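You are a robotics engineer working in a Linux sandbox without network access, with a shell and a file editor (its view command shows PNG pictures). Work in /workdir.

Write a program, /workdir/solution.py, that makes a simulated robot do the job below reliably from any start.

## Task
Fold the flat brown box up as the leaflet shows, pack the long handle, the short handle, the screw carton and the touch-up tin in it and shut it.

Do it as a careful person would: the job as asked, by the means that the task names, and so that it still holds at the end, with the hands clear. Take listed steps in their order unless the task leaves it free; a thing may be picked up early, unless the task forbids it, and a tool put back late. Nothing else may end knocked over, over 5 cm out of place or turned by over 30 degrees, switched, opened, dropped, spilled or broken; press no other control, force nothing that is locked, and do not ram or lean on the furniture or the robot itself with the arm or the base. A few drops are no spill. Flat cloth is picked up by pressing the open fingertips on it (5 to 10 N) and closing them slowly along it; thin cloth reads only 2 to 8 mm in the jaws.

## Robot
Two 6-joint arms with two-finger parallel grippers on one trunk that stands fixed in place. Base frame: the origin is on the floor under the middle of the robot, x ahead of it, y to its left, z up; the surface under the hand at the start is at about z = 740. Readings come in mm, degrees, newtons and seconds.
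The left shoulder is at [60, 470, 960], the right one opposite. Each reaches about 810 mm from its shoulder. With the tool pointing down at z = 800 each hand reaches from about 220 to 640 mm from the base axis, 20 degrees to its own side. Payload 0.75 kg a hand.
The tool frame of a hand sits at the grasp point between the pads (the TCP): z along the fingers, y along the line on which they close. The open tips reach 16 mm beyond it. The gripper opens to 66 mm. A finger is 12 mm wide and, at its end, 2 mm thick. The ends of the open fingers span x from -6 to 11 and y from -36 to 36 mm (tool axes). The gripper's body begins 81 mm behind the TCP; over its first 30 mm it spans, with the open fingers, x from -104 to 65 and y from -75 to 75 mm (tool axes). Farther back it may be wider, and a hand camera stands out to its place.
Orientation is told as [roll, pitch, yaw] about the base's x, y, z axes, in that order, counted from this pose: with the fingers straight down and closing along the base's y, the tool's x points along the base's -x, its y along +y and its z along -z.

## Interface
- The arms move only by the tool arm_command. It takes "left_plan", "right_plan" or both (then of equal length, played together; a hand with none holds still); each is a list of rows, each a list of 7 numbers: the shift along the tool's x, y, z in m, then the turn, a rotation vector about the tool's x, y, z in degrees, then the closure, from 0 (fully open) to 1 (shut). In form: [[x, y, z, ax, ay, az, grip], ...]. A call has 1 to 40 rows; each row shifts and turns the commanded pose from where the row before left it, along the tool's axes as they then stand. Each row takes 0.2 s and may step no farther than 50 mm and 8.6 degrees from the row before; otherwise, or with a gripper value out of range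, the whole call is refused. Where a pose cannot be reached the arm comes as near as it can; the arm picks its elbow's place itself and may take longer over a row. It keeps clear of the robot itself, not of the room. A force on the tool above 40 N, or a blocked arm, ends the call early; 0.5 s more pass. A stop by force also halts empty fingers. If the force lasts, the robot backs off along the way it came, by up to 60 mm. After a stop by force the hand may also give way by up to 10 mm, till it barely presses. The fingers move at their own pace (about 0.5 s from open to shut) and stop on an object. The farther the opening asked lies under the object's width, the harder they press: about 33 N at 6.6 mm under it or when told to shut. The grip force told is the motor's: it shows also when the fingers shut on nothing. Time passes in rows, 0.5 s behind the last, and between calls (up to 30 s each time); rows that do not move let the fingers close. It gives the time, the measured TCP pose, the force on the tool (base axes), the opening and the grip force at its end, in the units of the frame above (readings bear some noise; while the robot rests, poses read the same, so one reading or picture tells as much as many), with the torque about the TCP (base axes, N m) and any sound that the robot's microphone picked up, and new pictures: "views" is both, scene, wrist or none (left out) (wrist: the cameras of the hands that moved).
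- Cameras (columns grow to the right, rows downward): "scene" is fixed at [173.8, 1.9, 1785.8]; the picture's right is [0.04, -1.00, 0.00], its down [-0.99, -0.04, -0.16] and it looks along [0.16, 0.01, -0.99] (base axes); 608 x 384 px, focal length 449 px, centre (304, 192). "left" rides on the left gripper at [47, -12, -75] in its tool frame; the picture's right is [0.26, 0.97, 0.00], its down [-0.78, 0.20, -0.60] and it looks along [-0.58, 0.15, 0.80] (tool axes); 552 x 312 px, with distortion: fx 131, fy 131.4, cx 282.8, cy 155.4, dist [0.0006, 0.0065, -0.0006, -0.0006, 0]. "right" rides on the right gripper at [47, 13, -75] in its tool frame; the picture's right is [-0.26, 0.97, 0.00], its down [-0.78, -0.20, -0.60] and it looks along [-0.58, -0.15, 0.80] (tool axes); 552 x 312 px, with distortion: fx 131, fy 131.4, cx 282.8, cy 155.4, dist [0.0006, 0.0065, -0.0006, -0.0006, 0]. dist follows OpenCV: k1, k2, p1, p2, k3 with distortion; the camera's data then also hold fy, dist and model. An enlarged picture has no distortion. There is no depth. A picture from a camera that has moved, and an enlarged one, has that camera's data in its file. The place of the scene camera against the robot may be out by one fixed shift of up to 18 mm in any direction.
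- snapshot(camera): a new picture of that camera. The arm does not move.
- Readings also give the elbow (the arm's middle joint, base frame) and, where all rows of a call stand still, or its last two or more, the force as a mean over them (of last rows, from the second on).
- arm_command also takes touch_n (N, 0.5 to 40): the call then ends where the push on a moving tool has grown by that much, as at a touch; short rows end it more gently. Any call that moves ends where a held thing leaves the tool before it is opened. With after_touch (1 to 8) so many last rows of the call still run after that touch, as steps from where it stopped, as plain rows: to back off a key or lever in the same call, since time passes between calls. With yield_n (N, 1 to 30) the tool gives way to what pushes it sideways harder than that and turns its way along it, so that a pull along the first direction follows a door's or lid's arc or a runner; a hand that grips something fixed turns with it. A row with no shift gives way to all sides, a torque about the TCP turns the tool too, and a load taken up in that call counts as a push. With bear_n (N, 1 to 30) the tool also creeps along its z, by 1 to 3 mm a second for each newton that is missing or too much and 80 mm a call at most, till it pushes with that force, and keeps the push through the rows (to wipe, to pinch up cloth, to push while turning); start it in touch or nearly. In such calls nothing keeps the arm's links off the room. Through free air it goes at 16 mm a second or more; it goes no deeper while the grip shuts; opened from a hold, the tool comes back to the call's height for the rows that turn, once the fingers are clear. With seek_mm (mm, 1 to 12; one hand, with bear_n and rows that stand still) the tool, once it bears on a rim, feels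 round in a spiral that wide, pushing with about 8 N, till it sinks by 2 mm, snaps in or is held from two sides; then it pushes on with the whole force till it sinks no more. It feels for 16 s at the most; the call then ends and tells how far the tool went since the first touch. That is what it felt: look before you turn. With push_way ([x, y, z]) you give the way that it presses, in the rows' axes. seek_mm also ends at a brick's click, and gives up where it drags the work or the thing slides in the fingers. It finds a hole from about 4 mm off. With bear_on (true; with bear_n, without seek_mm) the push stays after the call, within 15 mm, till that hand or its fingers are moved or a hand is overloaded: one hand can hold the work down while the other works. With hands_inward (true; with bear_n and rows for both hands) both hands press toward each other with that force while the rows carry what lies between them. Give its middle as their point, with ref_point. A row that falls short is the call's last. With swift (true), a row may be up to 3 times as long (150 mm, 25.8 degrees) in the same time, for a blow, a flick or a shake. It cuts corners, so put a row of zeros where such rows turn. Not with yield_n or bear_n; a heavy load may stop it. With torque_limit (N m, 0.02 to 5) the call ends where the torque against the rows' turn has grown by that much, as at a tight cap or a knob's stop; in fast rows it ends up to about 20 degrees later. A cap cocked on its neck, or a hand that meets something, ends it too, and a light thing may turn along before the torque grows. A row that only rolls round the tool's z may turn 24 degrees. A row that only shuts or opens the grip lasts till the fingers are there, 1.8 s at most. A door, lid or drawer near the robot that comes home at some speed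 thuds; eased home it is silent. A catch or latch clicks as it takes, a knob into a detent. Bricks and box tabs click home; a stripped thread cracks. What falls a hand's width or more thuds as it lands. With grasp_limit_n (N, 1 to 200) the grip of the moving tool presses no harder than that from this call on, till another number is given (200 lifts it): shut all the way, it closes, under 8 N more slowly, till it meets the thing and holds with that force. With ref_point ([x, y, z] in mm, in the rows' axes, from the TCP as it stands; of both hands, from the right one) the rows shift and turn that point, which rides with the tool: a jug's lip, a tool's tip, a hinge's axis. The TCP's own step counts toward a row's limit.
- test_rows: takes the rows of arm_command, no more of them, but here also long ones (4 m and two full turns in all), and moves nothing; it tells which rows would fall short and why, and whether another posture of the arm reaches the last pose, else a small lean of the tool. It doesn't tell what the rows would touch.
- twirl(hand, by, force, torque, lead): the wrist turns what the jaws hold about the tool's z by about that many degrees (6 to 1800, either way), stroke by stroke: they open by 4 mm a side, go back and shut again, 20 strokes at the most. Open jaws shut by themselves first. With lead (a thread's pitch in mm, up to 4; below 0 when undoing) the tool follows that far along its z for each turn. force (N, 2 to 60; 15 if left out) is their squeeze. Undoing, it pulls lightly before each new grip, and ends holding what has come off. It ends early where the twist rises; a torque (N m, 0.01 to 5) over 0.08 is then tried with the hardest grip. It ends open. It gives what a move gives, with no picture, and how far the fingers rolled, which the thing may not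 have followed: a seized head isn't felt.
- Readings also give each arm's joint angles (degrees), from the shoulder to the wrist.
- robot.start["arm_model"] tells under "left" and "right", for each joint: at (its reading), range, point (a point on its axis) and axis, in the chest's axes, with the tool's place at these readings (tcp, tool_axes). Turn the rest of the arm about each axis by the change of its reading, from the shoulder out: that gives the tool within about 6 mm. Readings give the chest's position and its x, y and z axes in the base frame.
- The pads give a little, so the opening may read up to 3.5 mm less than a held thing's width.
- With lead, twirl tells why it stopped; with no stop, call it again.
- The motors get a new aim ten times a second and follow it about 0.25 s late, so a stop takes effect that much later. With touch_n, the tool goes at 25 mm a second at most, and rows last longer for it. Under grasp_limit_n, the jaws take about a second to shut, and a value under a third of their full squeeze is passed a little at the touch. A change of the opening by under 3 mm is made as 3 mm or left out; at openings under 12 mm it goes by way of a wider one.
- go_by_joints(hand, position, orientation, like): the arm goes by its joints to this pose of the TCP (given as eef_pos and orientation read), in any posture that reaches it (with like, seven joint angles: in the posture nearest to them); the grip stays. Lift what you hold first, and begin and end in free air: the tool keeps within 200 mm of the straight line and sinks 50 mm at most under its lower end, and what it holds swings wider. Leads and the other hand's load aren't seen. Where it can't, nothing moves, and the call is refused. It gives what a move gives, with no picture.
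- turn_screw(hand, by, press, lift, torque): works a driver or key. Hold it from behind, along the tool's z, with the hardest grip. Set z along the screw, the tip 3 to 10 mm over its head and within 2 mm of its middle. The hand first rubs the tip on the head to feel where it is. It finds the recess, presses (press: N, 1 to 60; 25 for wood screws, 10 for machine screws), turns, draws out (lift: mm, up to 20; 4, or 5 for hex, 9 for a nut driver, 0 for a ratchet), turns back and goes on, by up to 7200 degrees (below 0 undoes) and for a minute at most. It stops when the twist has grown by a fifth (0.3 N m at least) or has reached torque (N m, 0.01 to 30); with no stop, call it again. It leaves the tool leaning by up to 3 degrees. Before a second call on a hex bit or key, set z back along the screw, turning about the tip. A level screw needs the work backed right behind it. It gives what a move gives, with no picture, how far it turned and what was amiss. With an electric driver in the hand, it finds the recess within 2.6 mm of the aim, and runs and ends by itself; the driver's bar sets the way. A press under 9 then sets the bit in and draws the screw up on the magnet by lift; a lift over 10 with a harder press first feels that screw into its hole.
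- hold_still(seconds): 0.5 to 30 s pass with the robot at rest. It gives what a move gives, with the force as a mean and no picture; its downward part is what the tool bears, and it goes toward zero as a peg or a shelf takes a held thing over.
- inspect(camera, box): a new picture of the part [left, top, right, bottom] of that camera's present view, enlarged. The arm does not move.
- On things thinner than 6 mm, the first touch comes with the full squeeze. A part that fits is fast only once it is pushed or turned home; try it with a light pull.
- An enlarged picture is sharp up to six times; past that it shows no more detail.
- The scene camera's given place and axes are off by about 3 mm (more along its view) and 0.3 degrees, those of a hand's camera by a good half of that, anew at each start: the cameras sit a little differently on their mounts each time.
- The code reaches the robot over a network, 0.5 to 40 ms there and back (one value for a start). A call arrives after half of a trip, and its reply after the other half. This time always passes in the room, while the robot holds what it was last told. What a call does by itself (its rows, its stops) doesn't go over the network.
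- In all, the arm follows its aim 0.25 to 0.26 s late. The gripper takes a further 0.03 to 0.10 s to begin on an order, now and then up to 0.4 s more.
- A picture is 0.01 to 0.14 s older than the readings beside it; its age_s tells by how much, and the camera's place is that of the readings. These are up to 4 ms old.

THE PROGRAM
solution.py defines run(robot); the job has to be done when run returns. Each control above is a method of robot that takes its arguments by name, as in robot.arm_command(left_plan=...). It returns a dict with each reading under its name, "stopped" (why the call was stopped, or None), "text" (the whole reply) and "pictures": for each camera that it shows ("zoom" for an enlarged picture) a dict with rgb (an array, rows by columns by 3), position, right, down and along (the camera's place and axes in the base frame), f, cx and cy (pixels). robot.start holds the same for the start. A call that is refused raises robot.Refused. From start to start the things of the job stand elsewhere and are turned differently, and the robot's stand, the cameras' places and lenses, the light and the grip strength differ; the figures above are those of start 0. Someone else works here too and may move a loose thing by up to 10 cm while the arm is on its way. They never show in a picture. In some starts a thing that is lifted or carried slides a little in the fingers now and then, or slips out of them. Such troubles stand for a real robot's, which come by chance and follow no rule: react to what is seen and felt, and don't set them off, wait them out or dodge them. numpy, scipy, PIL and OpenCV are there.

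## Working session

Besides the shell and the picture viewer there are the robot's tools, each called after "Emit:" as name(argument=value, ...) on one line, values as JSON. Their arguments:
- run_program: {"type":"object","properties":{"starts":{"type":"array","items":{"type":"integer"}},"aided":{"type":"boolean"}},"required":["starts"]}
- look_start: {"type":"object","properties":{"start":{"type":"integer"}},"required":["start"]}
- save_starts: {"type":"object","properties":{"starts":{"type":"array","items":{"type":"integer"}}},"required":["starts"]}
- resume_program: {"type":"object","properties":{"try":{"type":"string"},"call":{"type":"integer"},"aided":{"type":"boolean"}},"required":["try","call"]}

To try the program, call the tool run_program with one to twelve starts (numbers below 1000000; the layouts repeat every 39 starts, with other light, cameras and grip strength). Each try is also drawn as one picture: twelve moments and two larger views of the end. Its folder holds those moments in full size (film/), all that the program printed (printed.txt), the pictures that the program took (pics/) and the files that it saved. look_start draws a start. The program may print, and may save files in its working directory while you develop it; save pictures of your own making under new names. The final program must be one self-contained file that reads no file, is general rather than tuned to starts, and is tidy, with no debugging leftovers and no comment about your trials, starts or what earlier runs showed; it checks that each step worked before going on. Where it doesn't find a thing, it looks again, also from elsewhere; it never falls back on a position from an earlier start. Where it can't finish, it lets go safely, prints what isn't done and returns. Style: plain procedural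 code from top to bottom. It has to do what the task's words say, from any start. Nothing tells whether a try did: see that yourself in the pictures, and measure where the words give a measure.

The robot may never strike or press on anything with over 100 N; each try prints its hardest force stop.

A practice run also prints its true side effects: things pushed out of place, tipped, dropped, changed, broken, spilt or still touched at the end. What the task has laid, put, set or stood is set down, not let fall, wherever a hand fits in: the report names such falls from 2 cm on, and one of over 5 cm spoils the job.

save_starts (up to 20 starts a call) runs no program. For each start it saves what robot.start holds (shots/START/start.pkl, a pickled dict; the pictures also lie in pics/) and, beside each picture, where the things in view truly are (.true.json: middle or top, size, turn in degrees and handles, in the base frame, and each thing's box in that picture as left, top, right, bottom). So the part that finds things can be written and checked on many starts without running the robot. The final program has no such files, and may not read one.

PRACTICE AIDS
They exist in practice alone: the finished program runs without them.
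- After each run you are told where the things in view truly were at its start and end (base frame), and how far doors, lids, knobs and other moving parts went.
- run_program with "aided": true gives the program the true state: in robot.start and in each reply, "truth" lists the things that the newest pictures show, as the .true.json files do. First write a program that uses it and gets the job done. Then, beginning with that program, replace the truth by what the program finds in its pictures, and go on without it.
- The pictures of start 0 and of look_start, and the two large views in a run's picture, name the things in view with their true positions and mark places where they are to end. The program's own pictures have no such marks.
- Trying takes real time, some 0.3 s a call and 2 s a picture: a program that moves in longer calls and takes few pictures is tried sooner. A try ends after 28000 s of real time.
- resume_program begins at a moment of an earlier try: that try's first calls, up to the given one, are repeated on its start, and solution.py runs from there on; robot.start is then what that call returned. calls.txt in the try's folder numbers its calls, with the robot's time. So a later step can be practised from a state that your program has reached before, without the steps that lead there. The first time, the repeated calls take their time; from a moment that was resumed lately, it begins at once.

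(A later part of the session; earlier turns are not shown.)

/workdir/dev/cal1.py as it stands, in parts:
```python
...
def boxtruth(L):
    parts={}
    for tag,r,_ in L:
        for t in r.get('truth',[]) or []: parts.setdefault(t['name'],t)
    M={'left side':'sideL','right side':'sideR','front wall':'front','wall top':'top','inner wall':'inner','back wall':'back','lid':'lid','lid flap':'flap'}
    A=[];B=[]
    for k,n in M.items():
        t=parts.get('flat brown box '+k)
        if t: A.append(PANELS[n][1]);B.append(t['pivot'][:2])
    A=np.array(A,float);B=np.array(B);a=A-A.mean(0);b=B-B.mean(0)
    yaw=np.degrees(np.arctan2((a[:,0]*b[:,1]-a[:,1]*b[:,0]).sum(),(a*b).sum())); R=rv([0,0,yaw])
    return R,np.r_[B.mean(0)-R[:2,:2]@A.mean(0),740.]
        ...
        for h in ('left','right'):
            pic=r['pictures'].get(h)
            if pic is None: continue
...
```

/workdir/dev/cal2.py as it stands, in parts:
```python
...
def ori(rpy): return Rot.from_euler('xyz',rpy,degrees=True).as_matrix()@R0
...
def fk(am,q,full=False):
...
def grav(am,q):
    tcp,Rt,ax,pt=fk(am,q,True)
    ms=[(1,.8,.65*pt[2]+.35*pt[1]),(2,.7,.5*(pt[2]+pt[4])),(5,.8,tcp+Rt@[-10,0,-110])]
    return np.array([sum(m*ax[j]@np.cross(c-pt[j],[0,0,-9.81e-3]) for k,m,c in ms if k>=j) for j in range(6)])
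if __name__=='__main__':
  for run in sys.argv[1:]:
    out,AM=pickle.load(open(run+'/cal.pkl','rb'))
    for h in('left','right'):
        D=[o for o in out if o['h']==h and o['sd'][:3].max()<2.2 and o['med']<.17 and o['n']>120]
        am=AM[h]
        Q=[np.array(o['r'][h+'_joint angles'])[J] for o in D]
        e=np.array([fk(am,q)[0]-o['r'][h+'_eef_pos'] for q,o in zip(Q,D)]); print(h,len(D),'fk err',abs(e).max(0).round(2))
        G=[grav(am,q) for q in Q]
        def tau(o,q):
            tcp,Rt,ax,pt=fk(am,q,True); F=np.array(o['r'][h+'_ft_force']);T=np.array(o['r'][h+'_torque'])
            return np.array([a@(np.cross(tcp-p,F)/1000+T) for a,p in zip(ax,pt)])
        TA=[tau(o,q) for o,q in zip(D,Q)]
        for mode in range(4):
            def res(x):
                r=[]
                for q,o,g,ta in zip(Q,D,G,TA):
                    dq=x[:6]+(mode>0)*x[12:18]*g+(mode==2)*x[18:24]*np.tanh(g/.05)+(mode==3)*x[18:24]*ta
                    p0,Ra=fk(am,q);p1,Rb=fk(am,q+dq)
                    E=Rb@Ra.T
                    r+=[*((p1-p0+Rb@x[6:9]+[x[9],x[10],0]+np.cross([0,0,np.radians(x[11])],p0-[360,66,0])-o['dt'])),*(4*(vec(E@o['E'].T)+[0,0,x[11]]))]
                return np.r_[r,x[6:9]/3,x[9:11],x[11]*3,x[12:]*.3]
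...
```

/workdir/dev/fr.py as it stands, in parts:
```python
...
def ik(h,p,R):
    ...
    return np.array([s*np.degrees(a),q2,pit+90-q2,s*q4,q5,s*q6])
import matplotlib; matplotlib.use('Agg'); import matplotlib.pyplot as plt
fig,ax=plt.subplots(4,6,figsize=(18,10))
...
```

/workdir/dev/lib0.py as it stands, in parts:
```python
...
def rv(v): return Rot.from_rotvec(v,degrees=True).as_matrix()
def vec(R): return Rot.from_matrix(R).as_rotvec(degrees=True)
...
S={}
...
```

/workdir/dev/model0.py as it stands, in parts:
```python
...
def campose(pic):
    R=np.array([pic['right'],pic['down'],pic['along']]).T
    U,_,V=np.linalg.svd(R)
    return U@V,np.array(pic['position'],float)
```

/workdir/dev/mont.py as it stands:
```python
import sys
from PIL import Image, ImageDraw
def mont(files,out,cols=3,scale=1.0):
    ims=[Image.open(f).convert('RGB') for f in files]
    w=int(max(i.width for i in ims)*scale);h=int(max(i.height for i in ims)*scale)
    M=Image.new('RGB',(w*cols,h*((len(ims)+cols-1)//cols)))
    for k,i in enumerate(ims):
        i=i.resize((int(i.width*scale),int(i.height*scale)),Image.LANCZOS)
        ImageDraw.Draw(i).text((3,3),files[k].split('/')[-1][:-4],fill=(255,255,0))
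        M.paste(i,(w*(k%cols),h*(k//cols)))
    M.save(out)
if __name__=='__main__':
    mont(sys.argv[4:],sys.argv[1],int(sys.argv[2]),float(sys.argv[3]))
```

View /tmp/a.png

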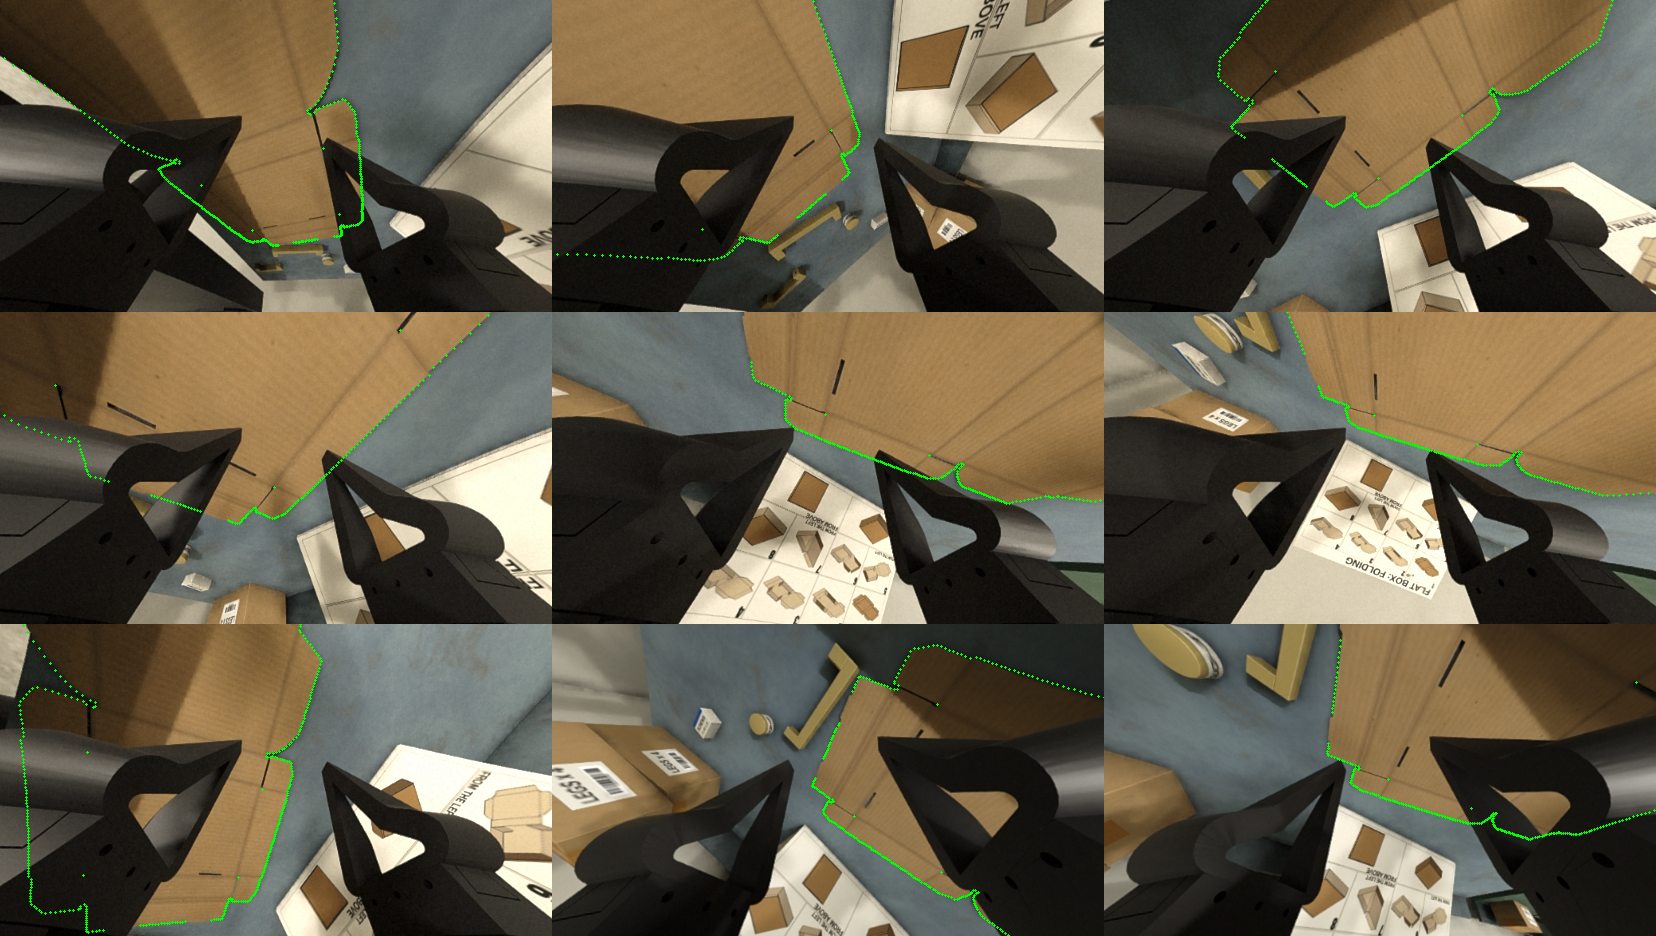

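```bash
cd /workdir; python3 - <<'E'
s=open('dev/fr.py').read()
s=s[:s.index('import matplotlib')]+'''
if __name__=='__main__':
  for k,run in enumerate(['runs/005_start19','runs/005_start1']):
    L=pickle.load(open(run+'/log.pkl','rb')); AM=L[0][1]['arm_model']
    for m,(h,idx) in enumerate((('left',range(2,18)),('right',range(54,79)))):
        E=[];Sg=[];G=[];TA=[];DQ=[]
        for i in idx:
            tag,r,c=L[i]
            qm=ik(h,np.array(r[h+'_eef_pos']),ori(r[h+'_orientation'])); qr=np.array(r[h+'_joint angles'])[J]
            qc=ik(h,*c[h]); p0,Ra=L[i-1][2][h]; p1,Rb=c[h]
            qp=ik(h,p1+(p0-p1)*.15,rv(vec(Ra@Rb.T)*.15)@Rb)
            tcp,Rt,ax,pt=fk(AM[h],qr,True); F=np.array(r[h+'_ft_force']);T=np.array(r[h+'_torque'])
            TA.append([a@(np.cross(tcp-p,F)/1000+T) for a,p in zip(ax,pt)])
            E.append(qr-qc);Sg.append(qc-qp);G.append(grav(AM[h],qr));DQ.append(qm-qr)
        E,Sg,G,TA=map(np.array,(E,Sg,G,TA)); print(run,h,np.mean(DQ,0).round(2),np.std(DQ,0).round(2))
        for j in range(6):
            ok=abs(Sg[:,j])>.15
            A=np.stack([np.sign(Sg[ok,j]),G[ok,j]],1); x=np.linalg.lstsq(A,E[ok,j],rcond=None)[0]
            B=np.stack([E[:,j],G[:,j]],1); y=np.linalg.lstsq(B,TA[:,j],rcond=None)[0]
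            print(j,ok.sum(),'fric,sag',x.round(2),'res',(A@x-E[ok,j]).std().round(2),'Grange',G[:,j].min().round(2),G[:,j].max().round(2),'| tau~e,g',y.round(3),(B@y-TA[:,j]).std().round(3))
'''
open('dev/fr.py','w').write(s)
E
python3 dev/fr.py
```

```text
runs/005_start19 left [ 0.01  0.    0.03  0.04 -0.03  0.  ] [0.03 0.03 0.06 0.08 0.07 0.06]
0 12 fric,sag [-0.2  0. ] res 0.09 Grange 0.0 0.0 | tau~e,g [1.206 0.   ] 0.448
1 16 fric,sag [-0.81  0.  ] res 0.49 Grange 6.0 8.22 | tau~e,g [0.456 0.006] 1.025
2 12 fric,sag [-0.39 -0.  ] res 0.19 Grange 2.52 3.25 | tau~e,g [3.702 0.141] 1.469
3 7 fric,sag [-0.41 -0.27] res 0.3 Grange -0.29 0.21 | tau~e,g [0.045 0.204] 0.127
4 14 fric,sag [-0.28  0.93] res 0.22 Grange -0.17 0.24 | tau~e,g [-1.123  2.098] 1.219
5 14 fric,sag [-0.34 -5.27] res 0.32 Grange -0.04 0.02 | tau~e,g [ 0.033 -0.82 ] 0.019
runs/005_start19 right [-0.   -0.02  0.04  0.01 -0.07  0.04] [0.03 0.04 0.08 0.05 0.07 0.07]
0 13 fric,sag [-0.18  0.  ] res 0.08 Grange 0.0 0.0 | tau~e,g [0.528 0.   ] 0.708
1 25 fric,sag [-1.05  0.08] res 0.46 Grange 7.33 9.2 | tau~e,g [-0.151  0.065] 1.129
2 20 fric,sag [-0.56  0.13] res 0.22 Grange 2.93 3.43 | tau~e,g [ 4.123 -0.482] 1.314
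3 14 fric,sag [-0.33 -1.34] res 0.38 Grange -0.32 0.32 | tau~e,g [-0.003 -0.061] 0.193
4 25 fric,sag [-0.31  0.08] res 0.24 Grange -0.18 0.37 | tau~e,g [-3.235  0.275] 1.468
5 23 fric,sag [-0.34 -7.95] res 0.19 Grange -0.04 0.04 | tau~e,g [ 0.019 -0.314] 0.029
runs/005_start1 left [-0.    0.    0.01  0.03 -0.02  0.03] [0.03 0.04 0.05 0.06 0.05 0.07]
0 12 fric,sag [-0.13  0.  ] res 0.13 Grange 0.0 0.0 | tau~e,g [1.135 0.   ] 0.394
1 16 fric,sag [-0.8   0.01] res 0.49 Grange 6.01 8.19 | tau~e,g [0.468 0.011] 1.077
2 12 fric,sag [-0.5 -0. ] res 0.25 Grange 2.52 3.27 | tau~e,g [3.544 0.11 ] 1.206
3 8 fric,sag [-0.27 -1.03] res 0.37 Grange -0.29 0.21 | tau~e,g [0.07 0.23] 0.178
4 14 fric,sag [-0.27 -0.04] res 0.13 Grange -0.17 0.24 | tau~e,g [-2.476  0.216] 1.101
5 14 fric,sag [-0.27 13.82] res 0.23 Grange -0.04 0.02 | tau~e,g [ 0.02  -1.007] 0.035
runs/005_start1 right [ 0.   -0.02  0.04  0.01 -0.07  0.04] [0.03 0.04 0.07 0.05 0.05 0.05]
0 13 fric,sag [-0.2  0. ] res 0.08 Grange 0.0 0.0 | tau~e,g [0.217 0.   ] 0.61
1 25 fric,sag [-1.17  0.11] res 0.51 Grange 7.34 9.19 | tau~e,g [-0.236  0.107] 1.22
2 20 fric,sag [-0.77  0.08] res 0.34 Grange 2.92 3.43 | tau~e,g [ 3.322 -0.21 ] 1.479
3 14 fric,sag [-0.28 -0.58] res 0.35 Grange -0.32 0.32 | tau~e,g [-0.102 -0.232] 0.177
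4 25 fric,sag [-0.37  1.38] res 0.26 Grange -0.18 0.37 | tau~e,g [-3.66   4.893] 1.4
5 23 fric,sag [-0.41 -4.46] res 0.21 Grange -0.04 0.04 | tau~e,g [ 0.045 -0.129] 0.034
```

```bash
cd /workdir
cat > dev/kin.py <<'E'
import numpy as np, cv2, pickle, sys, time
sys.path.insert(0,'/workdir/dev')
from model0 import *
from scipy.optimize import least_squares
np.set_printoptions(suppress=True,linewidth=170)
R0=np.diag([-1.,1.,-1.])
def ori(rpy): return Rot.from_euler('xyz',rpy,degrees=True).as_matrix()@R0
def rpy(R): return Rot.from_matrix(R@R0).as_euler('xyz',degrees=True)
def rx(a): return rv([a,0,0])
def ry(a): return rv([0,a,0])
def rz(a): return rv([0,0,a])
CT=ry(-90)@R0
SG={'left':-1,'right':1}
LO=np.array([-175,-104,2,-175,-105,-175.]);HI=np.array([175,70,178,175,126,175.])
def fk(h,q):
    s=SG[h]; A=rz(s*q[0]); B=A@ry(q[1]+q[2]-90); R=B@rx(s*q[3])@ry(q[4])@rx(s*q[5])@CT
    return np.array([60,-s*470,960.])+A@ry(q[1])@[59.55,0,300]+300*B[:,0]+199.7*R[:,2],R
def ik(h,p,R,near=None):
    s=SG[h]
    w=p-199.7*R[:,2]-[60,-s*470,960]
    a=np.arctan2(w[1],w[0]); r=np.hypot(w[0],w[1]); d=np.hypot(r,w[2]); L1=np.hypot(59.55,300)
    if d>L1+299.5: return None
    e=np.arctan2(w[2],r); A=np.arccos((L1**2+d*d-300**2)/(2*L1*d)); B=np.arccos((300**2+d*d-L1**2)/(2*300*d))
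    q2=np.degrees(np.arctan2(300,59.55)-e-A); pit=np.degrees(B-e)
    M=(rz(np.degrees(a))@ry(pit)).T@R@CT.T
    q5=np.degrees(np.arccos(np.clip(M[0,0],-1,1))); q4=np.degrees(np.arctan2(M[1,0],-M[2,0])); q6=np.degrees(np.arctan2(M[0,1],M[0,2]))
    return np.array([s*np.degrees(a),q2,pit+90-q2,s*q4,q5,s*q6])
FR=np.array([.17,.7,.42,.3,.28,.3])
LOG=[];S={}
def note(r,tag=''):
    S['r']=r
    LOG.append((tag,r,{h:dict(S[h]) for h in SG if h in S}))
    return r
def qread(h,r=None):
    r=r or S['r']; return ik(h,np.array(r[h+'_eef_pos']),ori(r[h+'_orientation']))
def where(h): return fk(h,qread(h)+S[h]['off'])
def init(robot):
    S['robot']=robot; S['r']=robot.start
    for h in SG:
        q=qread(h); S[h]=dict(cmd=fk(h,q),q=q,lag=np.zeros(6),off=np.zeros(6),mount=np.zeros(3),g=0.)
    note(robot.start,'start')
def aim(h): return fk(h,S[h]['q']+S[h]['off'])
def interp(p0,Ra,p1,Rb,step,turn):
    w=vec(Rb@Ra.T); n=max(1,int(np.ceil(max(np.linalg.norm(p1-p0)/step,np.linalg.norm(w)/turn))))
    return [(p0+(p1-p0)*k/n,rv(w*k/n)@Ra) for k in range(1,n+1)]
def mkrows(h,qs,gs,comp=1.):
    A=S[h]; rows=[]
    for q,g in zip(qs,gs):
        A['lag']=np.clip(A['lag']+3*(q-A['q']),-FR,FR) if comp else A['lag']; A['q']=q
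        p,R=fk(h,q+A['lag']); p0,Ra=A['cmd']
        rows.append([float(x) for x in [*(Ra.T@(p-p0)/1000),*vec(Ra.T@R),g]]); A['cmd']=(p,R); A['g']=g
    return rows
def path(h,way,step=25,turn=6,comp=1,tag='',show=True,**kw):
    A=S[h]; p0,Ra=aim(h); g0=A['g']; qs=[];gs=[]
    for w in way:
        p,R=np.array(w[0],float),(w[1] if len(w)>1 and w[1] is not None else Ra); g=w[2] if len(w)>2 else g0
        seg=interp(p0,Ra,p,R,step,turn)
        for k,(a,b) in enumerate(seg):
            q=ik(h,a,b)
            if q is None or ((q-A['off']<LO+1)|(q-A['off']>HI-1)).any(): dump(); raise RuntimeError(f'unreachable {tag} {a} {q}')
            qs.append(q-A['off']);gs.append(g0+(g-g0)*(k+1)/len(seg))
        p0,Ra,g0=p,R,g
    rows=mkrows(h,qs,gs,comp)
    for i in range(0,len(rows),40):
        r=note(S['robot'].arm_command(**{h+'_plan':rows[i:i+40]},**kw),tag)
        if r['stopped'] or 'out of reach' in r['text']: print('STOP',r['text']); break
    if show: report(h,tag)
    return r
def report(h,tag):
    r=S['r'];p,R=where(h);pa,Ra=aim(h)
    extra=[l for l in r['text'].split('\n') if not l.startswith(('clock','left_','right_','chest','left joints','right joints'))]
    print(f"{len(LOG)-1} {tag:8s} {h[0]} at {tobox(p).round(1)} err {(p-pa).round(1)} F {r[h+'_ft_force']} gap {r[h+'_finger_gap']} gf {r[h+'_grasp_force']}",*extra)
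def tobox(p): return S['Rb'].T@(p-S['pb']) if 'Rb' in S else p
def W(p): return S['Rb']@np.array(p,float)+S['pb']
def move(h,p,R=None,g=None,**kw): return path(h,[(p,R,S[h]['g'] if g is None else g)],**kw)
def settle(h,tol=.7,n=4,tag='settle'):
    A=S[h]
    for i in range(n):
        e=A['q']-qread(h)
        if np.linalg.norm(where(h)[0]-aim(h)[0])<tol: break
        e=np.where(abs(e)>[.03,.05,.05,.15,.15,.3],e,0)
        A['lag']=np.where(e*A['lag']>=0,A['lag']+e,np.sign(e)*FR*.8)
        note(S['robot'].arm_command(**{h+'_plan':mkrows(h,[A['q']],[A['g']],0)}),tag)
    report(h,tag+str(i))
def zoom(P,half,cam='scene'):
    pic=S['scene']
    d=np.array(P)-pic['position']; z=d@pic['along']
    u=pic['cx']+pic['f']*(d@pic['right'])/z; v=pic['cy']+pic['f']*(d@pic['down'])/z
    H,Wd=pic['rgb'].shape[:2]
    hw=half*pic['f']/z*Wd/H; hh=half*pic['f']/z
    r=S['robot'].inspect(camera=cam,box=[int(round(x)) for x in [max(0,u-hw),max(0,v-hh),min(Wd,u+hw),min(H,v+hh)]])
    LOG.append(('zoom',r,None)); truth(r)
    return r
NM={'left side':'sideL','right side':'sideR','front wall':'front','wall top':'top','inner wall':'inner','back wall':'back','lid':'lid','lid flap':'flap','left front ear':'fearL','right front ear':'fearR','left back ear':'bearL','right back ear':'bearR','left lid wing':'wingL','right lid wing':'wingR'}
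def truth(r,show=True):
    a={NM[t['name'][15:]]:t['now'] for t in r.get('truth',[]) if t['name'][15:] in NM}
    b=[(t['centre'],t['yaw'],t['tilt']) for t in r.get('truth',[]) if t['name']=='flat brown box']
    S.setdefault('ang',{}).update(a)
    if show: print('    truth',*b,' '.join(f'{k}={v:.0f}' for k,v in sorted(a.items()) if abs(v)>.5),'| 0:',','.join(k for k,v in sorted(a.items()) if abs(v)<=.5))
    return a
def dump(): pickle.dump(LOG,open('log.pkl','wb'))
def save(name): pickle.dump({k:v for k,v in S.items() if k not in('robot','r')},open(name+'.pkl','wb')); print('saved',name,'at call',len(LOG)-1+S.get('n0',0))
def load(robot,f,n0=0):
    S.update(pickle.load(open(f,'rb'))); S['robot']=robot; S['n0']=n0; note(robot.start,'start')
def tool(z,y):
    z=np.array(z,float);z/=np.linalg.norm(z);y=np.array(y,float);y-=z*(y@z);y/=np.linalg.norm(y)
    return S['Rb']@np.array([np.cross(y,z),y,z]).T
def calibrate(h,views):
    import cal1
    obs=[]
    for p,yaw,tx,ty in views:
        r=move(h,p,rz(yaw)@rv([tx,ty,0])@R0,views='wrist',tag='cal',show=False)
        pic=r['pictures'][h]; Rc,pc=campose(pic); q=qread(h); pt,Rt=fk(h,q)
        obs.append((pic,q,Rt.T@Rc,Rt.T@(pc-pt)))
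    x=np.zeros(9);Rb,pb=S['Rb'],S['pb']
    def cam(x,o):
        p,R=fk(h,o[1]+x[:6]); return Rb.T@R@o[2],Rb.T@(p+R@(o[3]+x[6:9])-pb)
    for it in range(3):
        F=[(o,cal1.fit(o[0],*cam(x,o),**({'rngs':(6,4,3)} if it else {}))) for o in obs]; F=[(o,f) for o,f in F if f and f[2]>80]
        def res(x):
            r=[]
            for o,f in F:
                R,p=cam(x,o); r+=[*((p-f[1])/(f[4][:3].max()*.5+.3)),*(vec(R@f[0].T)/(f[4][3:].max()*.5+.1))]
            return np.r_[r,x[:6]/3,x[6:]/3]
        x=least_squares(res,x,loss='soft_l1').x
    print(h,len(F),'off',x.round(2),'res',res(x).std().round(2))
    S[h]['off']=x[:6];S[h]['mount']=x[6:9]
def fullcal(robot):
    import cal1
    init(robot); S['scene']=robot.start['pictures']['scene']
    move('left',[300,380,1000],R0,show=False); r=move('right',[330,-380,1000],R0,views='scene',show=False)
    S['Rb'],S['pb']=cal1.boxtruth(LOG); print('box',vec(S['Rb']),S['pb'])
    for h,s in (('left',1),('right',-1)):
        c=S['pb']+[0,0,0] if s>0 else np.array([360,-40,740.])
        V=[(c+[dx,s*dy,dz],-s*yaw,s*tx,ty) for dx,dy,dz,yaw,tx,ty in [(0,60,130,45,-10,-10),(20,0,90,-10,-25,-10),(-30,20,100,100,-20,10),(30,40,80,140,-15,-25),(-40,0,70,60,-35,-20),(-30,60,140,0,5,5),(0,30,90,90,-5,-30)]]
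        calibrate(h,V)
        move(h,aim(h)[0]*[1,1,0]+[0,0,950],show=False); move(h,[300,s*330,950],R0,show=False)
    save('cal')
E
cat > solution.py <<'E'
import sys; sys.path.insert(0,'/workdir/dev')
from kin import *
def run(robot):
    fullcal(robot)
    rng=np.random.default_rng(0)
    for i in range(6):
        move('left',W([rng.uniform(-100,100),rng.uniform(0,200),rng.uniform(50,100)]),rz(-50)@rv([-15,-15,0])@R0,tag='test'); settle('left')
    for g in (0,.25,.5,.75,1):
        move('left',W([0,100,60]),g=g); move('left',W([0,100,60]),g=g,views='wrist')
        LOG.append(('zoom',robot.inspect(camera='left',box=[200,80,366,174]),None))
    dump()
E
```

```text
(no output)
```

Emit:
run_program(starts=[3], aided=true)

```text
start 3: the program crashed; ended at 12 s after 4 calls; force stops 0; side effects: none; picture: runs/006_start3/film.png
truly, at the start (base frame, mm): flat brown box middle [390.0, 8.0, 741.0], turned -2.0 degrees; long handle middle [390.0, -291.0, 748.0], turned 86.0 degrees; flat brown box inside top [390.0, 10.0, 743.0], turned -2.0 degrees; short handle middle [464.0, -269.0, 748.0], turned -97.0 degrees; screw carton middle [571.0, -197.0, 750.0], turned -23.0 degrees; touch-up tin middle [543.0, -325.0, 751.0], turned 74.0 degrees; flat brown box left side middle [264.0, 12.0, 741.0], turned to 0.0 degrees (shut 90.0, open 0.0); flat brown box left front ear middle [260.0, -105.0, 741.0], turned to -0.0 degrees (shut 90.0, open 0.0); flat brown box left back ear middle [268.0, 127.0, 741.0], turned to 0.0 degrees (shut 90.0, open 0.0); flat brown box front wall middle [386.0, -108.0, 741.0], turned to -0.0 degrees (shut 90.0, open 0.0); flat brown box wall top middle [385.0, -135.0, 741.0], turned to -0.0 degrees (shut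 90.0, open 0.0); flat brown box back wall middle [393.0, 124.0, 741.0], turned to -0.0 degrees (shut 90.0, open 0.0); flat brown box inner wall middle [384.0, -162.0, 741.0], turned to 0.0 degrees (shut 90.0, open 0.0); flat brown box right side middle [515.0, 4.0, 741.0], turned to 0.0 degrees (shut 90.0, open 0.0); flat brown box left lid wing middle [281.0, 241.0, 741.0], turned to 0.0 degrees (shut 90.0, open 0.0); flat brown box right front ear middle [511.0, -113.0, 741.0], turned to -0.0 degrees (shut 90.0, open 0.0)
truly, at the end (base frame, mm): flat brown box middle [390.0, 8.0, 741.0], turned -2.0 degrees; long handle middle [390.0, -291.0, 748.0], turned 86.0 degrees; flat brown box inside top [390.0, 10.0, 743.0], turned -2.0 degrees; short handle middle [464.0, -269.0, 748.0], turned -97.0 degrees; screw carton middle [571.0, -197.0, 750.0], turned -23.0 degrees; touch-up tin middle [543.0, -325.0, 751.0], turned 74.0 degrees; flat brown box right side middle [515.0, 4.0, 741.0], turned to 0.0 degrees (shut 90.0, open 0.0); flat brown box front wall middle [386.0, -108.0, 741.0], turned to -0.0 degrees (shut 90.0, open 0.0); flat brown box back wall middle [393.0, 124.0, 741.0], turned to -0.0 degrees (shut 90.0, open 0.0); flat brown box wall top middle [385.0, -135.0, 741.0], turned to -0.0 degrees (shut 90.0, open 0.0); flat brown box left side middle [264.0, 12.0, 741.0], turned to 0.0 degrees (shut 90.0, open 0.0); flat brown box right front ear middle [511.0, -113.0, 741.0], turned to -0.0 degrees (shut 90.0, open 0.0); flat brown box right back ear middle [519.0, 119.0, 741.0], turned to 0.0 degrees (shut 90.0, open 0.0); flat brown box inner wall middle [384.0, -162.0, 741.0], turned to 0.0 degrees (shut 90.0, open 0.0); flat brown box left front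 ear middle [260.0, -105.0, 741.0], turned to -0.0 degrees (shut 90.0, open 0.0); flat brown box left back ear middle [268.0, 127.0, 741.0], turned to 0.0 degrees (shut 90.0, open 0.0)
truly, parts that move: flat brown box left side turns from 90 (shut) to 0 (open) degrees: 0 at the start, 0 to 0 on the way, 0 at the end; flat brown box left front ear turns from 90 (shut) to 0 (open) degrees: -0 at the start, -0 to -0 on the way, -0 at the end; flat brown box left back ear turns from 90 (shut) to 0 (open) degrees: 0 at the start, 0 to 0 on the way, 0 at the end; flat brown box front wall turns from 90 (shut) to 0 (open) degrees: -0 at the start, -0 to -0 on the way, -0 at the end; flat brown box wall top turns from 90 (shut) to 0 (open) degrees: -0 at the start, -0 to -0 on the way, -0 at the end; flat brown box back wall turns from 90 (shut) to 0 (open) degrees: -0 at the start, -0 to -0 on the way, -0 at the end; flat brown box inner wall turns from 90 (shut) to 0 (open) degrees: 0 at the start, 0 to 0 on the way, 0 at the end; flat brown box right side turns from 90 (shut) to 0 (open) degrees: 0 at the start, 0 to 0 on the way, 0 at the end
box [ 0.          0.         -1.85446058] [389.70391807   7.77336122 740.        ]
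Traceback (most recent call last):
  File "solution.py", line 4, in run
    fullcal(robot)
    ~~~~~~~^^^^^^^
  File "/workdir/dev/kin.py", line 136, in fullcal
    calibrate(h,V)
    ~~~~~~~~~^^^^^
  File "/workdir/dev/kin.py", line 112, in calibrate
    r=move(h,p,rz(yaw)@rv([tx,ty,0])@R0,views='wrist',tag='cal',show=False)
  File "/workdir/dev/kin.py", line 75, in move
    def move(h,p,R=None,g=None,**kw): return path(h,[(p,R,S[h]['g'] if g is None else g)],**kw)
                                             ~~~~^^^^^^^^^^^^^^^^^^^^^^^^^^^^^^^^^^^^^^^^^^^^^^
  File "/workdir/dev/kin.py", line 60, in path
    if q is None or ((q-A['off']<LO+1)|(q-A['off']>HI-1)).any(): dump(); raise RuntimeError(f'unreachable {tag} {a} {q}')
                                                                         ^^^^^^^^^^^^^^^^^^^^^^^^^^^^^^^^^^^^^^^^^^^^^^^^
RuntimeError: unreachable cal [362.20391807  26.77336122 839.5       ] None
```

```bash
cd /workdir; python3 - <<'E'
s=open('dev/kin.py').read()
s=s.replace("r=move(h,p,rz(yaw)@rv([tx,ty,0])@R0,views","r=move(h,p,radial(h,p,yaw,tx,ty),views")
s=s.replace("def calibrate(","""def radial(h,p,yaw,out,side=0):
    a=np.degrees(np.arctan2(p[1]+SG[h]*470,p[0]-60))
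    return rz(a)@rv([side,-out,0])@rz(yaw-a)@R0
def calibrate(""")
s=s.replace("-s*yaw,s*tx,ty) for dx,dy,dz,yaw,tx,ty in [(0,60,130,45,-10,-10),(20,0,90,-10,-25,-10),(-30,20,100,100,-20,10),(30,40,80,140,-15,-25),(-40,0,70,60,-35,-20),(-30,60,140,0,5,5),(0,30,90,90,-5,-30)]]",
"-s*yaw,tx,s*ty) for dx,dy,dz,yaw,tx,ty in [(0,60,130,45,10,0),(20,0,90,-10,25,10),(-30,20,100,100,20,-25),(30,40,80,140,25,20),(-40,0,70,60,45,0),(-30,80,140,0,-5,5),(0,30,90,90,20,25)]]")
s=s.replace("    x=np.zeros(9);Rb","    if S.get('dry'): return\n    x=np.zeros(9);Rb")
s=s.replace("def dump(): pickle","def dump():\n    if not S.get('dry'): pickle").replace("def save(name): pickle","def save(name):\n    if not S.get('dry'): pickle")
open('dev/kin.py','w').write(s)
E
cat > dev/dry.py <<'E'
import sys,pickle,json,runpy,types; sys.path.insert(0,'/workdir/dev')
import kin; from kin import *
st=pickle.load(open(f'/workdir/shots/{sys.argv[1]}/start.pkl','rb'))
st['truth']=sum([json.load(open(f'/workdir/shots/{sys.argv[1]}/pics/000_{c}.true.json'))['things'] for c in('scene','left','right')],[])
S['dry']=True
def reply(**kw):
    r=dict(st)
    for h in SG:
        if h in S:
            p,R=fk(h,S[h]['q']); r[h+'_eef_pos']=list(p); r[h+'_orientation']=list(rpy(R))
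    r['text']=''; r['pictures']=dict(st['pictures'],zoom=st['pictures']['scene'])
    for k in('left_plan','right_plan'):
        for row in kw.get(k,[]): assert np.linalg.norm(row[:3])<.05 and np.linalg.norm(row[3:6])<8.6,row
    return r
rob=types.SimpleNamespace(start=st,arm_command=reply,inspect=reply,snapshot=reply,hold_still=reply)
kin.report=lambda h,tag: print(tag,h[0],tobox(aim(h)[0]).round(0),S[h]['q'].round(0)) if len(sys.argv)>2 else None
kin.truth=lambda *a,**k:{}
runpy.run_path('/workdir/solution.py')['run'](rob); print('dry ok')
E
python3 dev/dry.py 3 2>&1 | tail -3
```

```text
    if q is None or ((q-A['off']<LO+1)|(q-A['off']>HI-1)).any(): dump(); raise RuntimeError(f'unreachable {tag} {a} {q}')
                                                                         ^^^^^^^^^^^^^^^^^^^^^^^^^^^^^^^^^^^^^^^^^^^^^^^^
RuntimeError: unreachable cal [354.06016552  10.19241402 810.625     ] [ 57.34456041  32.3751843  106.06106493 173.32565998   1.301821   178.75298137]
```

```bash
cd /workdir; sed -i 's/(-40,0,70,60,45,0)/(-20,-30,70,60,33,0)/' dev/kin.py; python3 dev/dry.py 3 v 2>&1 | tail -40
```

```text
box [ 0.          0.         -1.83003934] [389.68516552   7.69241402 740.        ]
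test l [27. 54. 52.] [ 43.  42.  81.  23.  46. -22.]
settle0 l [27. 54. 52.] [ 43.  42.  81.  23.  46. -22.]
test l [-97. 163.  96.] [ 43.  13. 123.  31.  34. -32.]
settle0 l [-97. 163.  96.] [ 43.  13. 123.  31.  34. -32.]
test l [ 21. 146.  77.] [ 34.  30.  98.  27.  44. -34.]
settle0 l [ 21. 146.  77.] [ 34.  30.  98.  27.  44. -34.]
test l [ 87. 163.  50.] [ 28.  41.  84.  26.  49. -38.]
settle0 l [ 87. 163.  50.] [ 28.  41.  84.  26.  49. -38.]
test l [71.  7. 86.] [ 43.  52.  54.  19.  61. -14.]
settle0 l [71.  7. 86.] [ 43.  52.  54.  19.  61. -14.]
test l [-65. 173.  77.] [ 38.  18. 120.  32.  34. -38.]
settle0 l [-65. 173.  77.] [ 38.  18. 120.  32.  34. -38.]
 l [  0. 100.  60.] [ 41.  34.  96.  27.  41. -28.]
 l [  0. 100.  60.] [ 41.  34.  96.  27.  41. -28.]
 l [ -0. 100.  60.] [ 41.  34.  96.  27.  41. -28.]
 l [ -0. 100.  60.] [ 41.  34.  96.  27.  41. -28.]
 l [  0. 100.  60.] [ 41.  34.  96.  27.  41. -28.]
 l [  0. 100.  60.] [ 41.  34.  96.  27.  41. -28.]
 l [  0. 100.  60.] [ 41.  34.  96.  27.  41. -28.]
 l [  0. 100.  60.] [ 41.  34.  96.  27.  41. -28.]
 l [  0. 100.  60.] [ 41.  34.  96.  27.  41. -28.]
 l [  0. 100.  60.] [ 41.  34.  96.  27.  41. -28.]
dry ok
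```

Emit:
run_program(starts=[3], aided=true)

```text
start 3: the program ran to its end; ended at 100 s after 62 calls; force stops 0; side effects: none; picture: runs/007_start3/film.png
truly, at the start (base frame, mm): flat brown box middle [390.0, 8.0, 741.0], turned -2.0 degrees; long handle middle [390.0, -291.0, 748.0], turned 86.0 degrees; flat brown box inside top [390.0, 10.0, 743.0], turned -2.0 degrees; short handle middle [464.0, -269.0, 748.0], turned -97.0 degrees; screw carton middle [571.0, -197.0, 750.0], turned -23.0 degrees; touch-up tin middle [543.0, -325.0, 751.0], turned 74.0 degrees; flat brown box left side middle [264.0, 12.0, 741.0], turned to 0.0 degrees (shut 90.0, open 0.0); flat brown box left front ear middle [260.0, -105.0, 741.0], turned to -0.0 degrees (shut 90.0, open 0.0); flat brown box left back ear middle [268.0, 127.0, 741.0], turned to 0.0 degrees (shut 90.0, open 0.0); flat brown box front wall middle [386.0, -108.0, 741.0], turned to -0.0 degrees (shut 90.0, open 0.0); flat brown box wall top middle [385.0, -135.0, 741.0], turned to -0.0 degrees (shut 90.0, open 0.0); flat brown box back wall middle [393.0, 124.0, 741.0], turned to -0.0 degrees (shut 90.0, open 0.0); flat brown box inner wall middle [384.0, -162.0, 741.0], turned to 0.0 degrees (shut 90.0, open 0.0); flat brown box right side middle [515.0, 4.0, 741.0], turned to 0.0 degrees (shut 90.0, open 0.0); flat brown box left lid wing middle [281.0, 241.0, 741.0], turned to 0.0 degrees (shut 90.0, open 0.0); flat brown box right front ear middle [511.0, -113.0, 741.0], turned to -0.0 degrees (shut 90.0, open 0.0)
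truly, at the end (base frame, mm): flat brown box middle [390.0, 8.0, 741.0], turned -2.0 degrees; long handle middle [390.0, -291.0, 748.0], turned 86.0 degrees; flat brown box inside top [390.0, 10.0, 743.0], turned -2.0 degrees; short handle middle [464.0, -269.0, 748.0], turned -97.0 degrees; screw carton middle [571.0, -197.0, 750.0], turned -23.0 degrees; touch-up tin middle [543.0, -325.0, 751.0], turned 74.0 degrees; flat brown box back wall middle [393.0, 124.0, 741.0], turned to -0.0 degrees (shut 90.0, open 0.0); flat brown box left back ear middle [268.0, 127.0, 741.0], turned to 0.0 degrees (shut 90.0, open 0.0); flat brown box lid middle [397.0, 234.0, 741.0], turned to 0.0 degrees (shut 90.0, open 0.0); flat brown box right back ear middle [519.0, 119.0, 741.0], turned to 0.0 degrees (shut 90.0, open 0.0); flat brown box left side middle [264.0, 12.0, 741.0], turned to 0.0 degrees (shut 90.0, open 0.0); flat brown box right side middle [515.0, 4.0, 741.0], turned to 0.0 degrees (shut 90.0, open 0.0); flat brown box left lid wing middle [281.0, 241.0, 741.0], turned to 0.0 degrees (shut 90.0, open 0.0); flat brown box right lid wing middle [513.0, 234.0, 741.0], turned to 0.0 degrees (shut 90.0, open 0.0); flat brown box front wall middle [386.0, -108.0, 741.0], turned to -0.0 degrees (shut 90.0, open 0.0); flat brown box lid flap middle [400.0, 340.0, 741.0], turned to 0.0 degrees (shut 90.0, open 0.0)
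truly, parts that move: flat brown box left side turns from 90 (shut) to 0 (open) degrees: 0 at the start, 0 to 0 on the way, 0 at the end; flat brown box left front ear turns from 90 (shut) to 0 (open) degrees: -0 at the start, -0 to -0 on the way, -0 at the end; flat brown box left back ear turns from 90 (shut) to 0 (open) degrees: 0 at the start, 0 to 0 on the way, 0 at the end; flat brown box front wall turns from 90 (shut) to 0 (open) degrees: -0 at the start, -0 to -0 on the way, -0 at the end; flat brown box wall top turns from 90 (shut) to 0 (open) degrees: -0 at the start, -0 to -0 on the way, -0 at the end; flat brown box back wall turns from 90 (shut) to 0 (open) degrees: -0 at the start, -0 to -0 on the way, -0 at the end; flat brown box inner wall turns from 90 (shut) to 0 (open) degrees: 0 at the start, 0 to 0 on the way, 0 at the end; flat brown box right side turns from 90 (shut) to 0 (open) degrees: 0 at the start, 0 to 0 on the way, 0 at the end
box [ 0.          0.         -1.85446058] [389.70391807   7.77336122 740.        ]
left 7 off [ 0.23 -1.1   2.07  0.47 -3.92  3.43  0.25 -0.46  5.06] res 0.6
right 7 off [-0.02 -0.43  1.02  0.72 -2.2   0.16 -0.9   1.49  2.72] res 0.66
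saved cal at call 20
21 test     l at [24.8 53.6 53.7] err [-2.6 -0.3  1.6] F [-7.9, 6.1, 2.4] gap 66.0 gf 0.0
25 settle3  l at [25.8 52.6 50.8] err [-1.6 -1.3 -1.3] F [-0.4, 1.2, -4.3] gap 66.0 gf 0.1
26 test     l at [-96.  161.6  93.4] err [ 0.6 -1.1 -2.2] F [6.0, -5.0, -3.3] gap 66.0 gf 0.1
30 settle3  l at [-97.4 163.2  94.3] err [-0.7  0.6 -1.4] F [-5.1, 3.4, 1.2] gap 66.0 gf 0.0
31 test     l at [ 17.9 145.3  77.5] err [-3.4 -0.5  0.3] F [-7.1, 4.8, 1.1] gap 66.0 gf 0.1
35 settle3  l at [ 20.  144.7  77.3] err [-1.4 -1.1  0.1] F [-2.6, 1.2, -2.5] gap 66.0 gf 0.0
36 test     l at [ 84.1 162.4  49.2] err [-3.  -0.7 -1. ] F [-9.0, 4.5, 2.7] gap 66.0 gf 0.1
40 settle3  l at [ 85.9 161.3  49.4] err [-1.1 -1.9 -0.7] F [-2.8, -0.3, -4.3] gap 66.0 gf 0.0
41 test     l at [69.   7.1 85.9] err [-2.5  0.4 -0.6] F [-10.6, 9.1, 0.3] gap 66.0 gf 0.1
42 settle1  l at [71.5  6.9 86. ] err [ 0.   0.1 -0.5] F [-9.4, 9.4, 0.3] gap 66.0 gf 0.0
43 test     l at [-66.3 171.7  75.9] err [-1.5 -0.9 -1.2] F [6.9, -5.3, -4.3] gap 66.0 gf 0.1
47 settle3  l at [-64.1 171.2  77.9] err [ 0.7 -1.5  0.8] F [0.1, -0.9, 3.3] gap 66.0 gf 0.1
48          l at [-2.5 99.5 61.9] err [-2.5 -0.4  1.9] F [-6.5, 4.4, 2.0] gap 66.0 gf 0.0
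49          l at [-1.7 98.9 61.7] err [-1.7 -1.   1.7] F [-6.0, 4.9, 2.4] gap 66.0 gf 0.1
51          l at [-2.1 98.2 61.7] err [-2.2 -1.7  1.7] F [-5.0, 3.0, 2.8] gap 50.0 gf 0.0
52          l at [-2.  98.1 61.7] err [-2.1 -1.8  1.7] F [-5.3, 4.2, 2.3] gap 50.0 gf 0.1
54          l at [-1.  97.9 61.6] err [-1.1 -2.1  1.6] F [-0.2, 0.8, 2.1] gap 33.0 gf 0.0
55          l at [-1.1 97.9 61.5] err [-1.2 -2.1  1.5] F [0.4, -0.6, 1.2] gap 33.0 gf 0.0
57          l at [-2.2 98.1 61.1] err [-2.3 -1.8  1.1] F [-2.0, 1.9, 1.6] gap 17.1 gf 0.0
58          l at [-2.1 98.2 61.1] err [-2.2 -1.8  1.1] F [-1.8, 1.6, 1.1] gap 17.1 gf 0.0
60          l at [-1.7 98.1 61. ] err [-1.8 -1.9  1. ] F [-1.0, 1.3, 1.8] gap 0.0 gf 23.6
61          l at [-1.7 98.1 60.9] err [-1.8 -1.9  0.9] F [-1.7, 1.6, 2.0] gap 0.0 gf 23.6
```

```bash
cd /workdir; python3 - <<'E'
import sys; sys.path.insert(0,'dev')
from kin import *
L=pickle.load(open('runs/007_start3/log.pkl','rb'))
for i in range(21,61):
    tag,r,c=L[i]
    if c is None: continue
    A=c['left']; print(i,tag[:4],round(r['clock'],1),'lag',A['lag'].round(2),'err',(qread('left',r)-A['q']).round(2),'meas-cmd',(qread('left',r)-A['q']-A['lag']).round(2))
E
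cd runs/007_start3/pics; python3 /workdir/dev/mont.py /tmp/a.png 3 1 $(ls *zoom.png)
```

```text
21 test 67.1 lag [ 0.17  0.7  -0.42  0.3   0.28 -0.3 ] err [ 0.   -0.3   0.33  0.74  0.29 -0.33] meas-cmd [-0.17 -1.    0.75  0.44  0.01 -0.03]
22 sett 67.8 lag [ 0.17  1.   -0.75 -0.24 -0.22  0.24] err [ 0.08  0.3  -0.64  0.44  0.46 -0.08] meas-cmd [-0.09 -0.7   0.12  0.68  0.69 -0.32]
23 sett 68.7 lag [-0.14 -0.56  0.34 -0.68 -0.69  0.24] err [-0.13  0.33  0.15  0.35 -0.45 -0.18] meas-cmd [ 0.01  0.89 -0.18  1.03  0.24 -0.42]
24 sett 69.4 lag [ 0.14 -0.89 -0.34 -1.03  0.22  0.24] err [ 0.02  0.28  0.19 -0.41  0.02  0.14] meas-cmd [-0.12  1.17  0.53  0.62 -0.2  -0.1 ]
25 sett 70.1 lag [ 0.14 -1.17 -0.53  0.24  0.22  0.24] err [ 0.01  0.34 -0.31  0.63  0.47 -0.2 ] meas-cmd [-0.12  1.5   0.22  0.39  0.24 -0.44]
26 test 72.0 lag [-0.17 -0.7   0.42  0.3  -0.28 -0.3 ] err [-0.21  0.58 -0.19  1.05 -0.03 -0.73] meas-cmd [-0.04  1.28 -0.61  0.75  0.25 -0.43]
27 sett 72.8 lag [ 0.14 -1.28  0.61 -0.24 -0.28  0.24] err [ 0.01 -0.17  0.28  0.69 -0.07 -0.18] meas-cmd [-0.13  1.11 -0.33  0.93  0.21 -0.42]
28 sett 73.5 lag [ 0.14  0.56 -0.34 -0.93 -0.28  0.24] err [ 0.1  -0.3   0.14 -0.11 -0.22 -0.22] meas-cmd [-0.04 -0.86  0.47  0.82  0.06 -0.46]
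29 sett 74.2 lag [-0.14  0.86 -0.47 -0.93  0.22  0.24] err [-0.05 -0.2   0.   -0.1  -0.07 -0.54] meas-cmd [ 0.08 -1.07  0.48  0.82 -0.29 -0.78]
30 sett 74.9 lag [ 0.14  1.07 -0.47 -0.93  0.22  0.78] err [-0.05  0.19  0.04  0.13  0.12 -0.32] meas-cmd [-0.19 -0.88  0.51  1.06 -0.1  -1.1 ]
31 test 76.5 lag [-0.17  0.7  -0.42 -0.3   0.28 -0.13] err [-0.01 -0.26  0.59  1.07  0.04 -0.89] meas-cmd [ 0.16 -0.96  1.01  1.37 -0.24 -0.76]
32 sett 77.2 lag [-0.17  0.96 -1.01 -1.37  0.28  0.24] err [-0.14  0.12 -0.37 -0.07  0.36 -0.5 ] meas-cmd [ 0.03 -0.84  0.64  1.31  0.08 -0.74]
33 sett 77.9 lag [ 0.14 -0.56  0.34 -1.37 -0.22  0.74] err [ 0.14  0.11  0.35 -0.49 -0.13  0.26] meas-cmd [ 0.    0.67  0.01  0.88  0.09 -0.47]
34 sett 78.6 lag [-0.14 -0.67 -0.34  0.24 -0.22  0.74] err [-0.09  0.14  0.24  1.02 -0.16  0.14] meas-cmd [ 0.05  0.81  0.57  0.78  0.06 -0.6 ]
35 sett 79.3 lag [ 0.14 -0.81 -0.57 -0.24  0.22  0.74] err [-0.08  0.09 -0.02  0.93  0.36  0.06] meas-cmd [-0.22  0.9   0.55  1.17  0.13 -0.68]
36 test 80.5 lag [-0.17  0.7  -0.42 -0.3   0.28 -0.3 ] err [-0.02 -0.03  0.43  0.9   0.08 -0.76] meas-cmd [ 0.15 -0.73  0.85  1.2  -0.2  -0.46]
37 sett 81.2 lag [-0.17  0.7  -0.85 -1.2   0.28  0.24] err [-0.11  0.14 -0.4   0.05  0.49 -0.36] meas-cmd [ 0.06 -0.56  0.45  1.25  0.21 -0.6 ]
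38 sett 82.1 lag [ 0.14 -0.56  0.34 -1.2  -0.22  0.6 ] err [ 0.01  0.17  0.09 -0.2   0.23 -0.26] meas-cmd [-0.13  0.73 -0.24  1.01  0.46 -0.86]
39 sett 82.8 lag [ 0.14 -0.73 -0.34  0.24 -0.46  0.6 ] err [ 0.09  0.13  0.33  1.03 -0.31  0.17] meas-cmd [-0.04  0.86  0.67  0.79  0.15 -0.43]
40 sett 83.6 lag [-0.14 -0.86 -0.67 -0.24  0.22  0.6 ] err [ 0.07  0.16 -0.02  0.65  0.04  0.24] meas-cmd [ 0.2   1.02  0.65  0.89 -0.18 -0.36]
41 test 85.5 lag [ 0.17  0.7  -0.42 -0.3   0.28  0.3 ] err [-0.11 -0.29  0.81  0.92 -0.21 -0.39] meas-cmd [-0.28 -0.99  1.23  1.22 -0.49 -0.69]
42 sett 86.2 lag [ 0.28  0.99 -1.23 -1.22  0.49  0.69] err [ 0.17  0.04 -0.09 -0.66  0.02  0.45] meas-cmd [-0.11 -0.96  1.15  0.56 -0.47 -0.24]
43 test 88.5 lag [-0.17 -0.7   0.42  0.3  -0.28 -0.3 ] err [-0.06  0.29 -0.05  0.91  0.33 -0.62] meas-cmd [ 0.11  0.99 -0.47  0.61  0.61 -0.32]
44 sett 89.3 lag [ 0.14 -0.99  0.42 -0.24 -0.61  0.24] err [-0.04 -0.13  0.46  1.12 -0.48 -0.89] meas-cmd [-0.18  0.86  0.04  1.36  0.14 -1.13]
45 sett 90.1 lag [ 0.18  0.56 -0.34 -1.36  0.22  1.13] err [ 0.14 -0.12  0.2  -0.47  0.23  0.4 ] meas-cmd [-0.04 -0.68  0.54  0.89  0.01 -0.73]
46 sett 90.8 lag [-0.14  0.68 -0.54  0.24 -0.22 -0.24] err [ 0.05 -0.14 -0.16  0.82  0.26 -0.41] meas-cmd [ 0.19 -0.83  0.38  0.58  0.48 -0.17]
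47 sett 91.5 lag [-0.19  0.83  0.34 -0.24 -0.48  0.24] err [-0.15  0.03 -0.04  1.12 -0.05 -0.78] meas-cmd [ 0.03 -0.8  -0.38  1.36  0.43 -1.02]
48  92.8 lag [ 0.17  0.7  -0.42 -0.3   0.28  0.3 ] err [ 0.08 -0.32  0.23  0.4   0.37  0.09] meas-cmd [-0.09 -1.02  0.65  0.7   0.09 -0.21]
49  93.6 lag [ 0.17  0.7  -0.42 -0.3   0.28  0.3 ] err [ 0.1  -0.2   0.03  0.33  0.33  0.06] meas-cmd [-0.07 -0.9   0.45  0.63  0.05 -0.24]
51  94.5 lag [ 0.17  0.7  -0.42 -0.3   0.28  0.3 ] err [ 0.13 -0.15 -0.01  0.56  0.39  0.02] meas-cmd [-0.04 -0.85  0.41  0.86  0.11 -0.28]
52  95.2 lag [ 0.17  0.7  -0.42 -0.3   0.28  0.3 ] err [ 0.13 -0.13 -0.05  0.55  0.4   0.03] meas-cmd [-0.04 -0.83  0.37  0.85  0.12 -0.27]
54  96.2 lag [ 0.17  0.7  -0.42 -0.3   0.28  0.3 ] err [ 0.09 -0.12 -0.02  0.67  0.08 -0.19] meas-cmd [-0.08 -0.82  0.4   0.97 -0.2  -0.49]
55  96.9 lag [ 0.17  0.7  -0.42 -0.3   0.28  0.3 ] err [ 0.11 -0.08 -0.09  0.58  0.18 -0.07] meas-cmd [-0.06 -0.78  0.33  0.88 -0.1  -0.37]
57  97.9 lag [ 0.17  0.7  -0.42 -0.3   0.28  0.3 ] err [ 0.13 -0.05 -0.06  0.6   0.41 -0.21] meas-cmd [-0.04 -0.75  0.36  0.9   0.13 -0.51]
58  98.6 lag [ 0.17  0.7  -0.42 -0.3   0.28  0.3 ] err [ 0.12 -0.08  0.01  0.69  0.29 -0.33] meas-cmd [-0.05 -0.78  0.43  0.99  0.01 -0.63]
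60  99.5 lag [ 0.17  0.7  -0.42 -0.3   0.28  0.3 ] err [ 0.13 -0.08  0.03  0.65  0.14 -0.33] meas-cmd [-0.04 -0.78  0.45  0.95 -0.14 -0.63]
```

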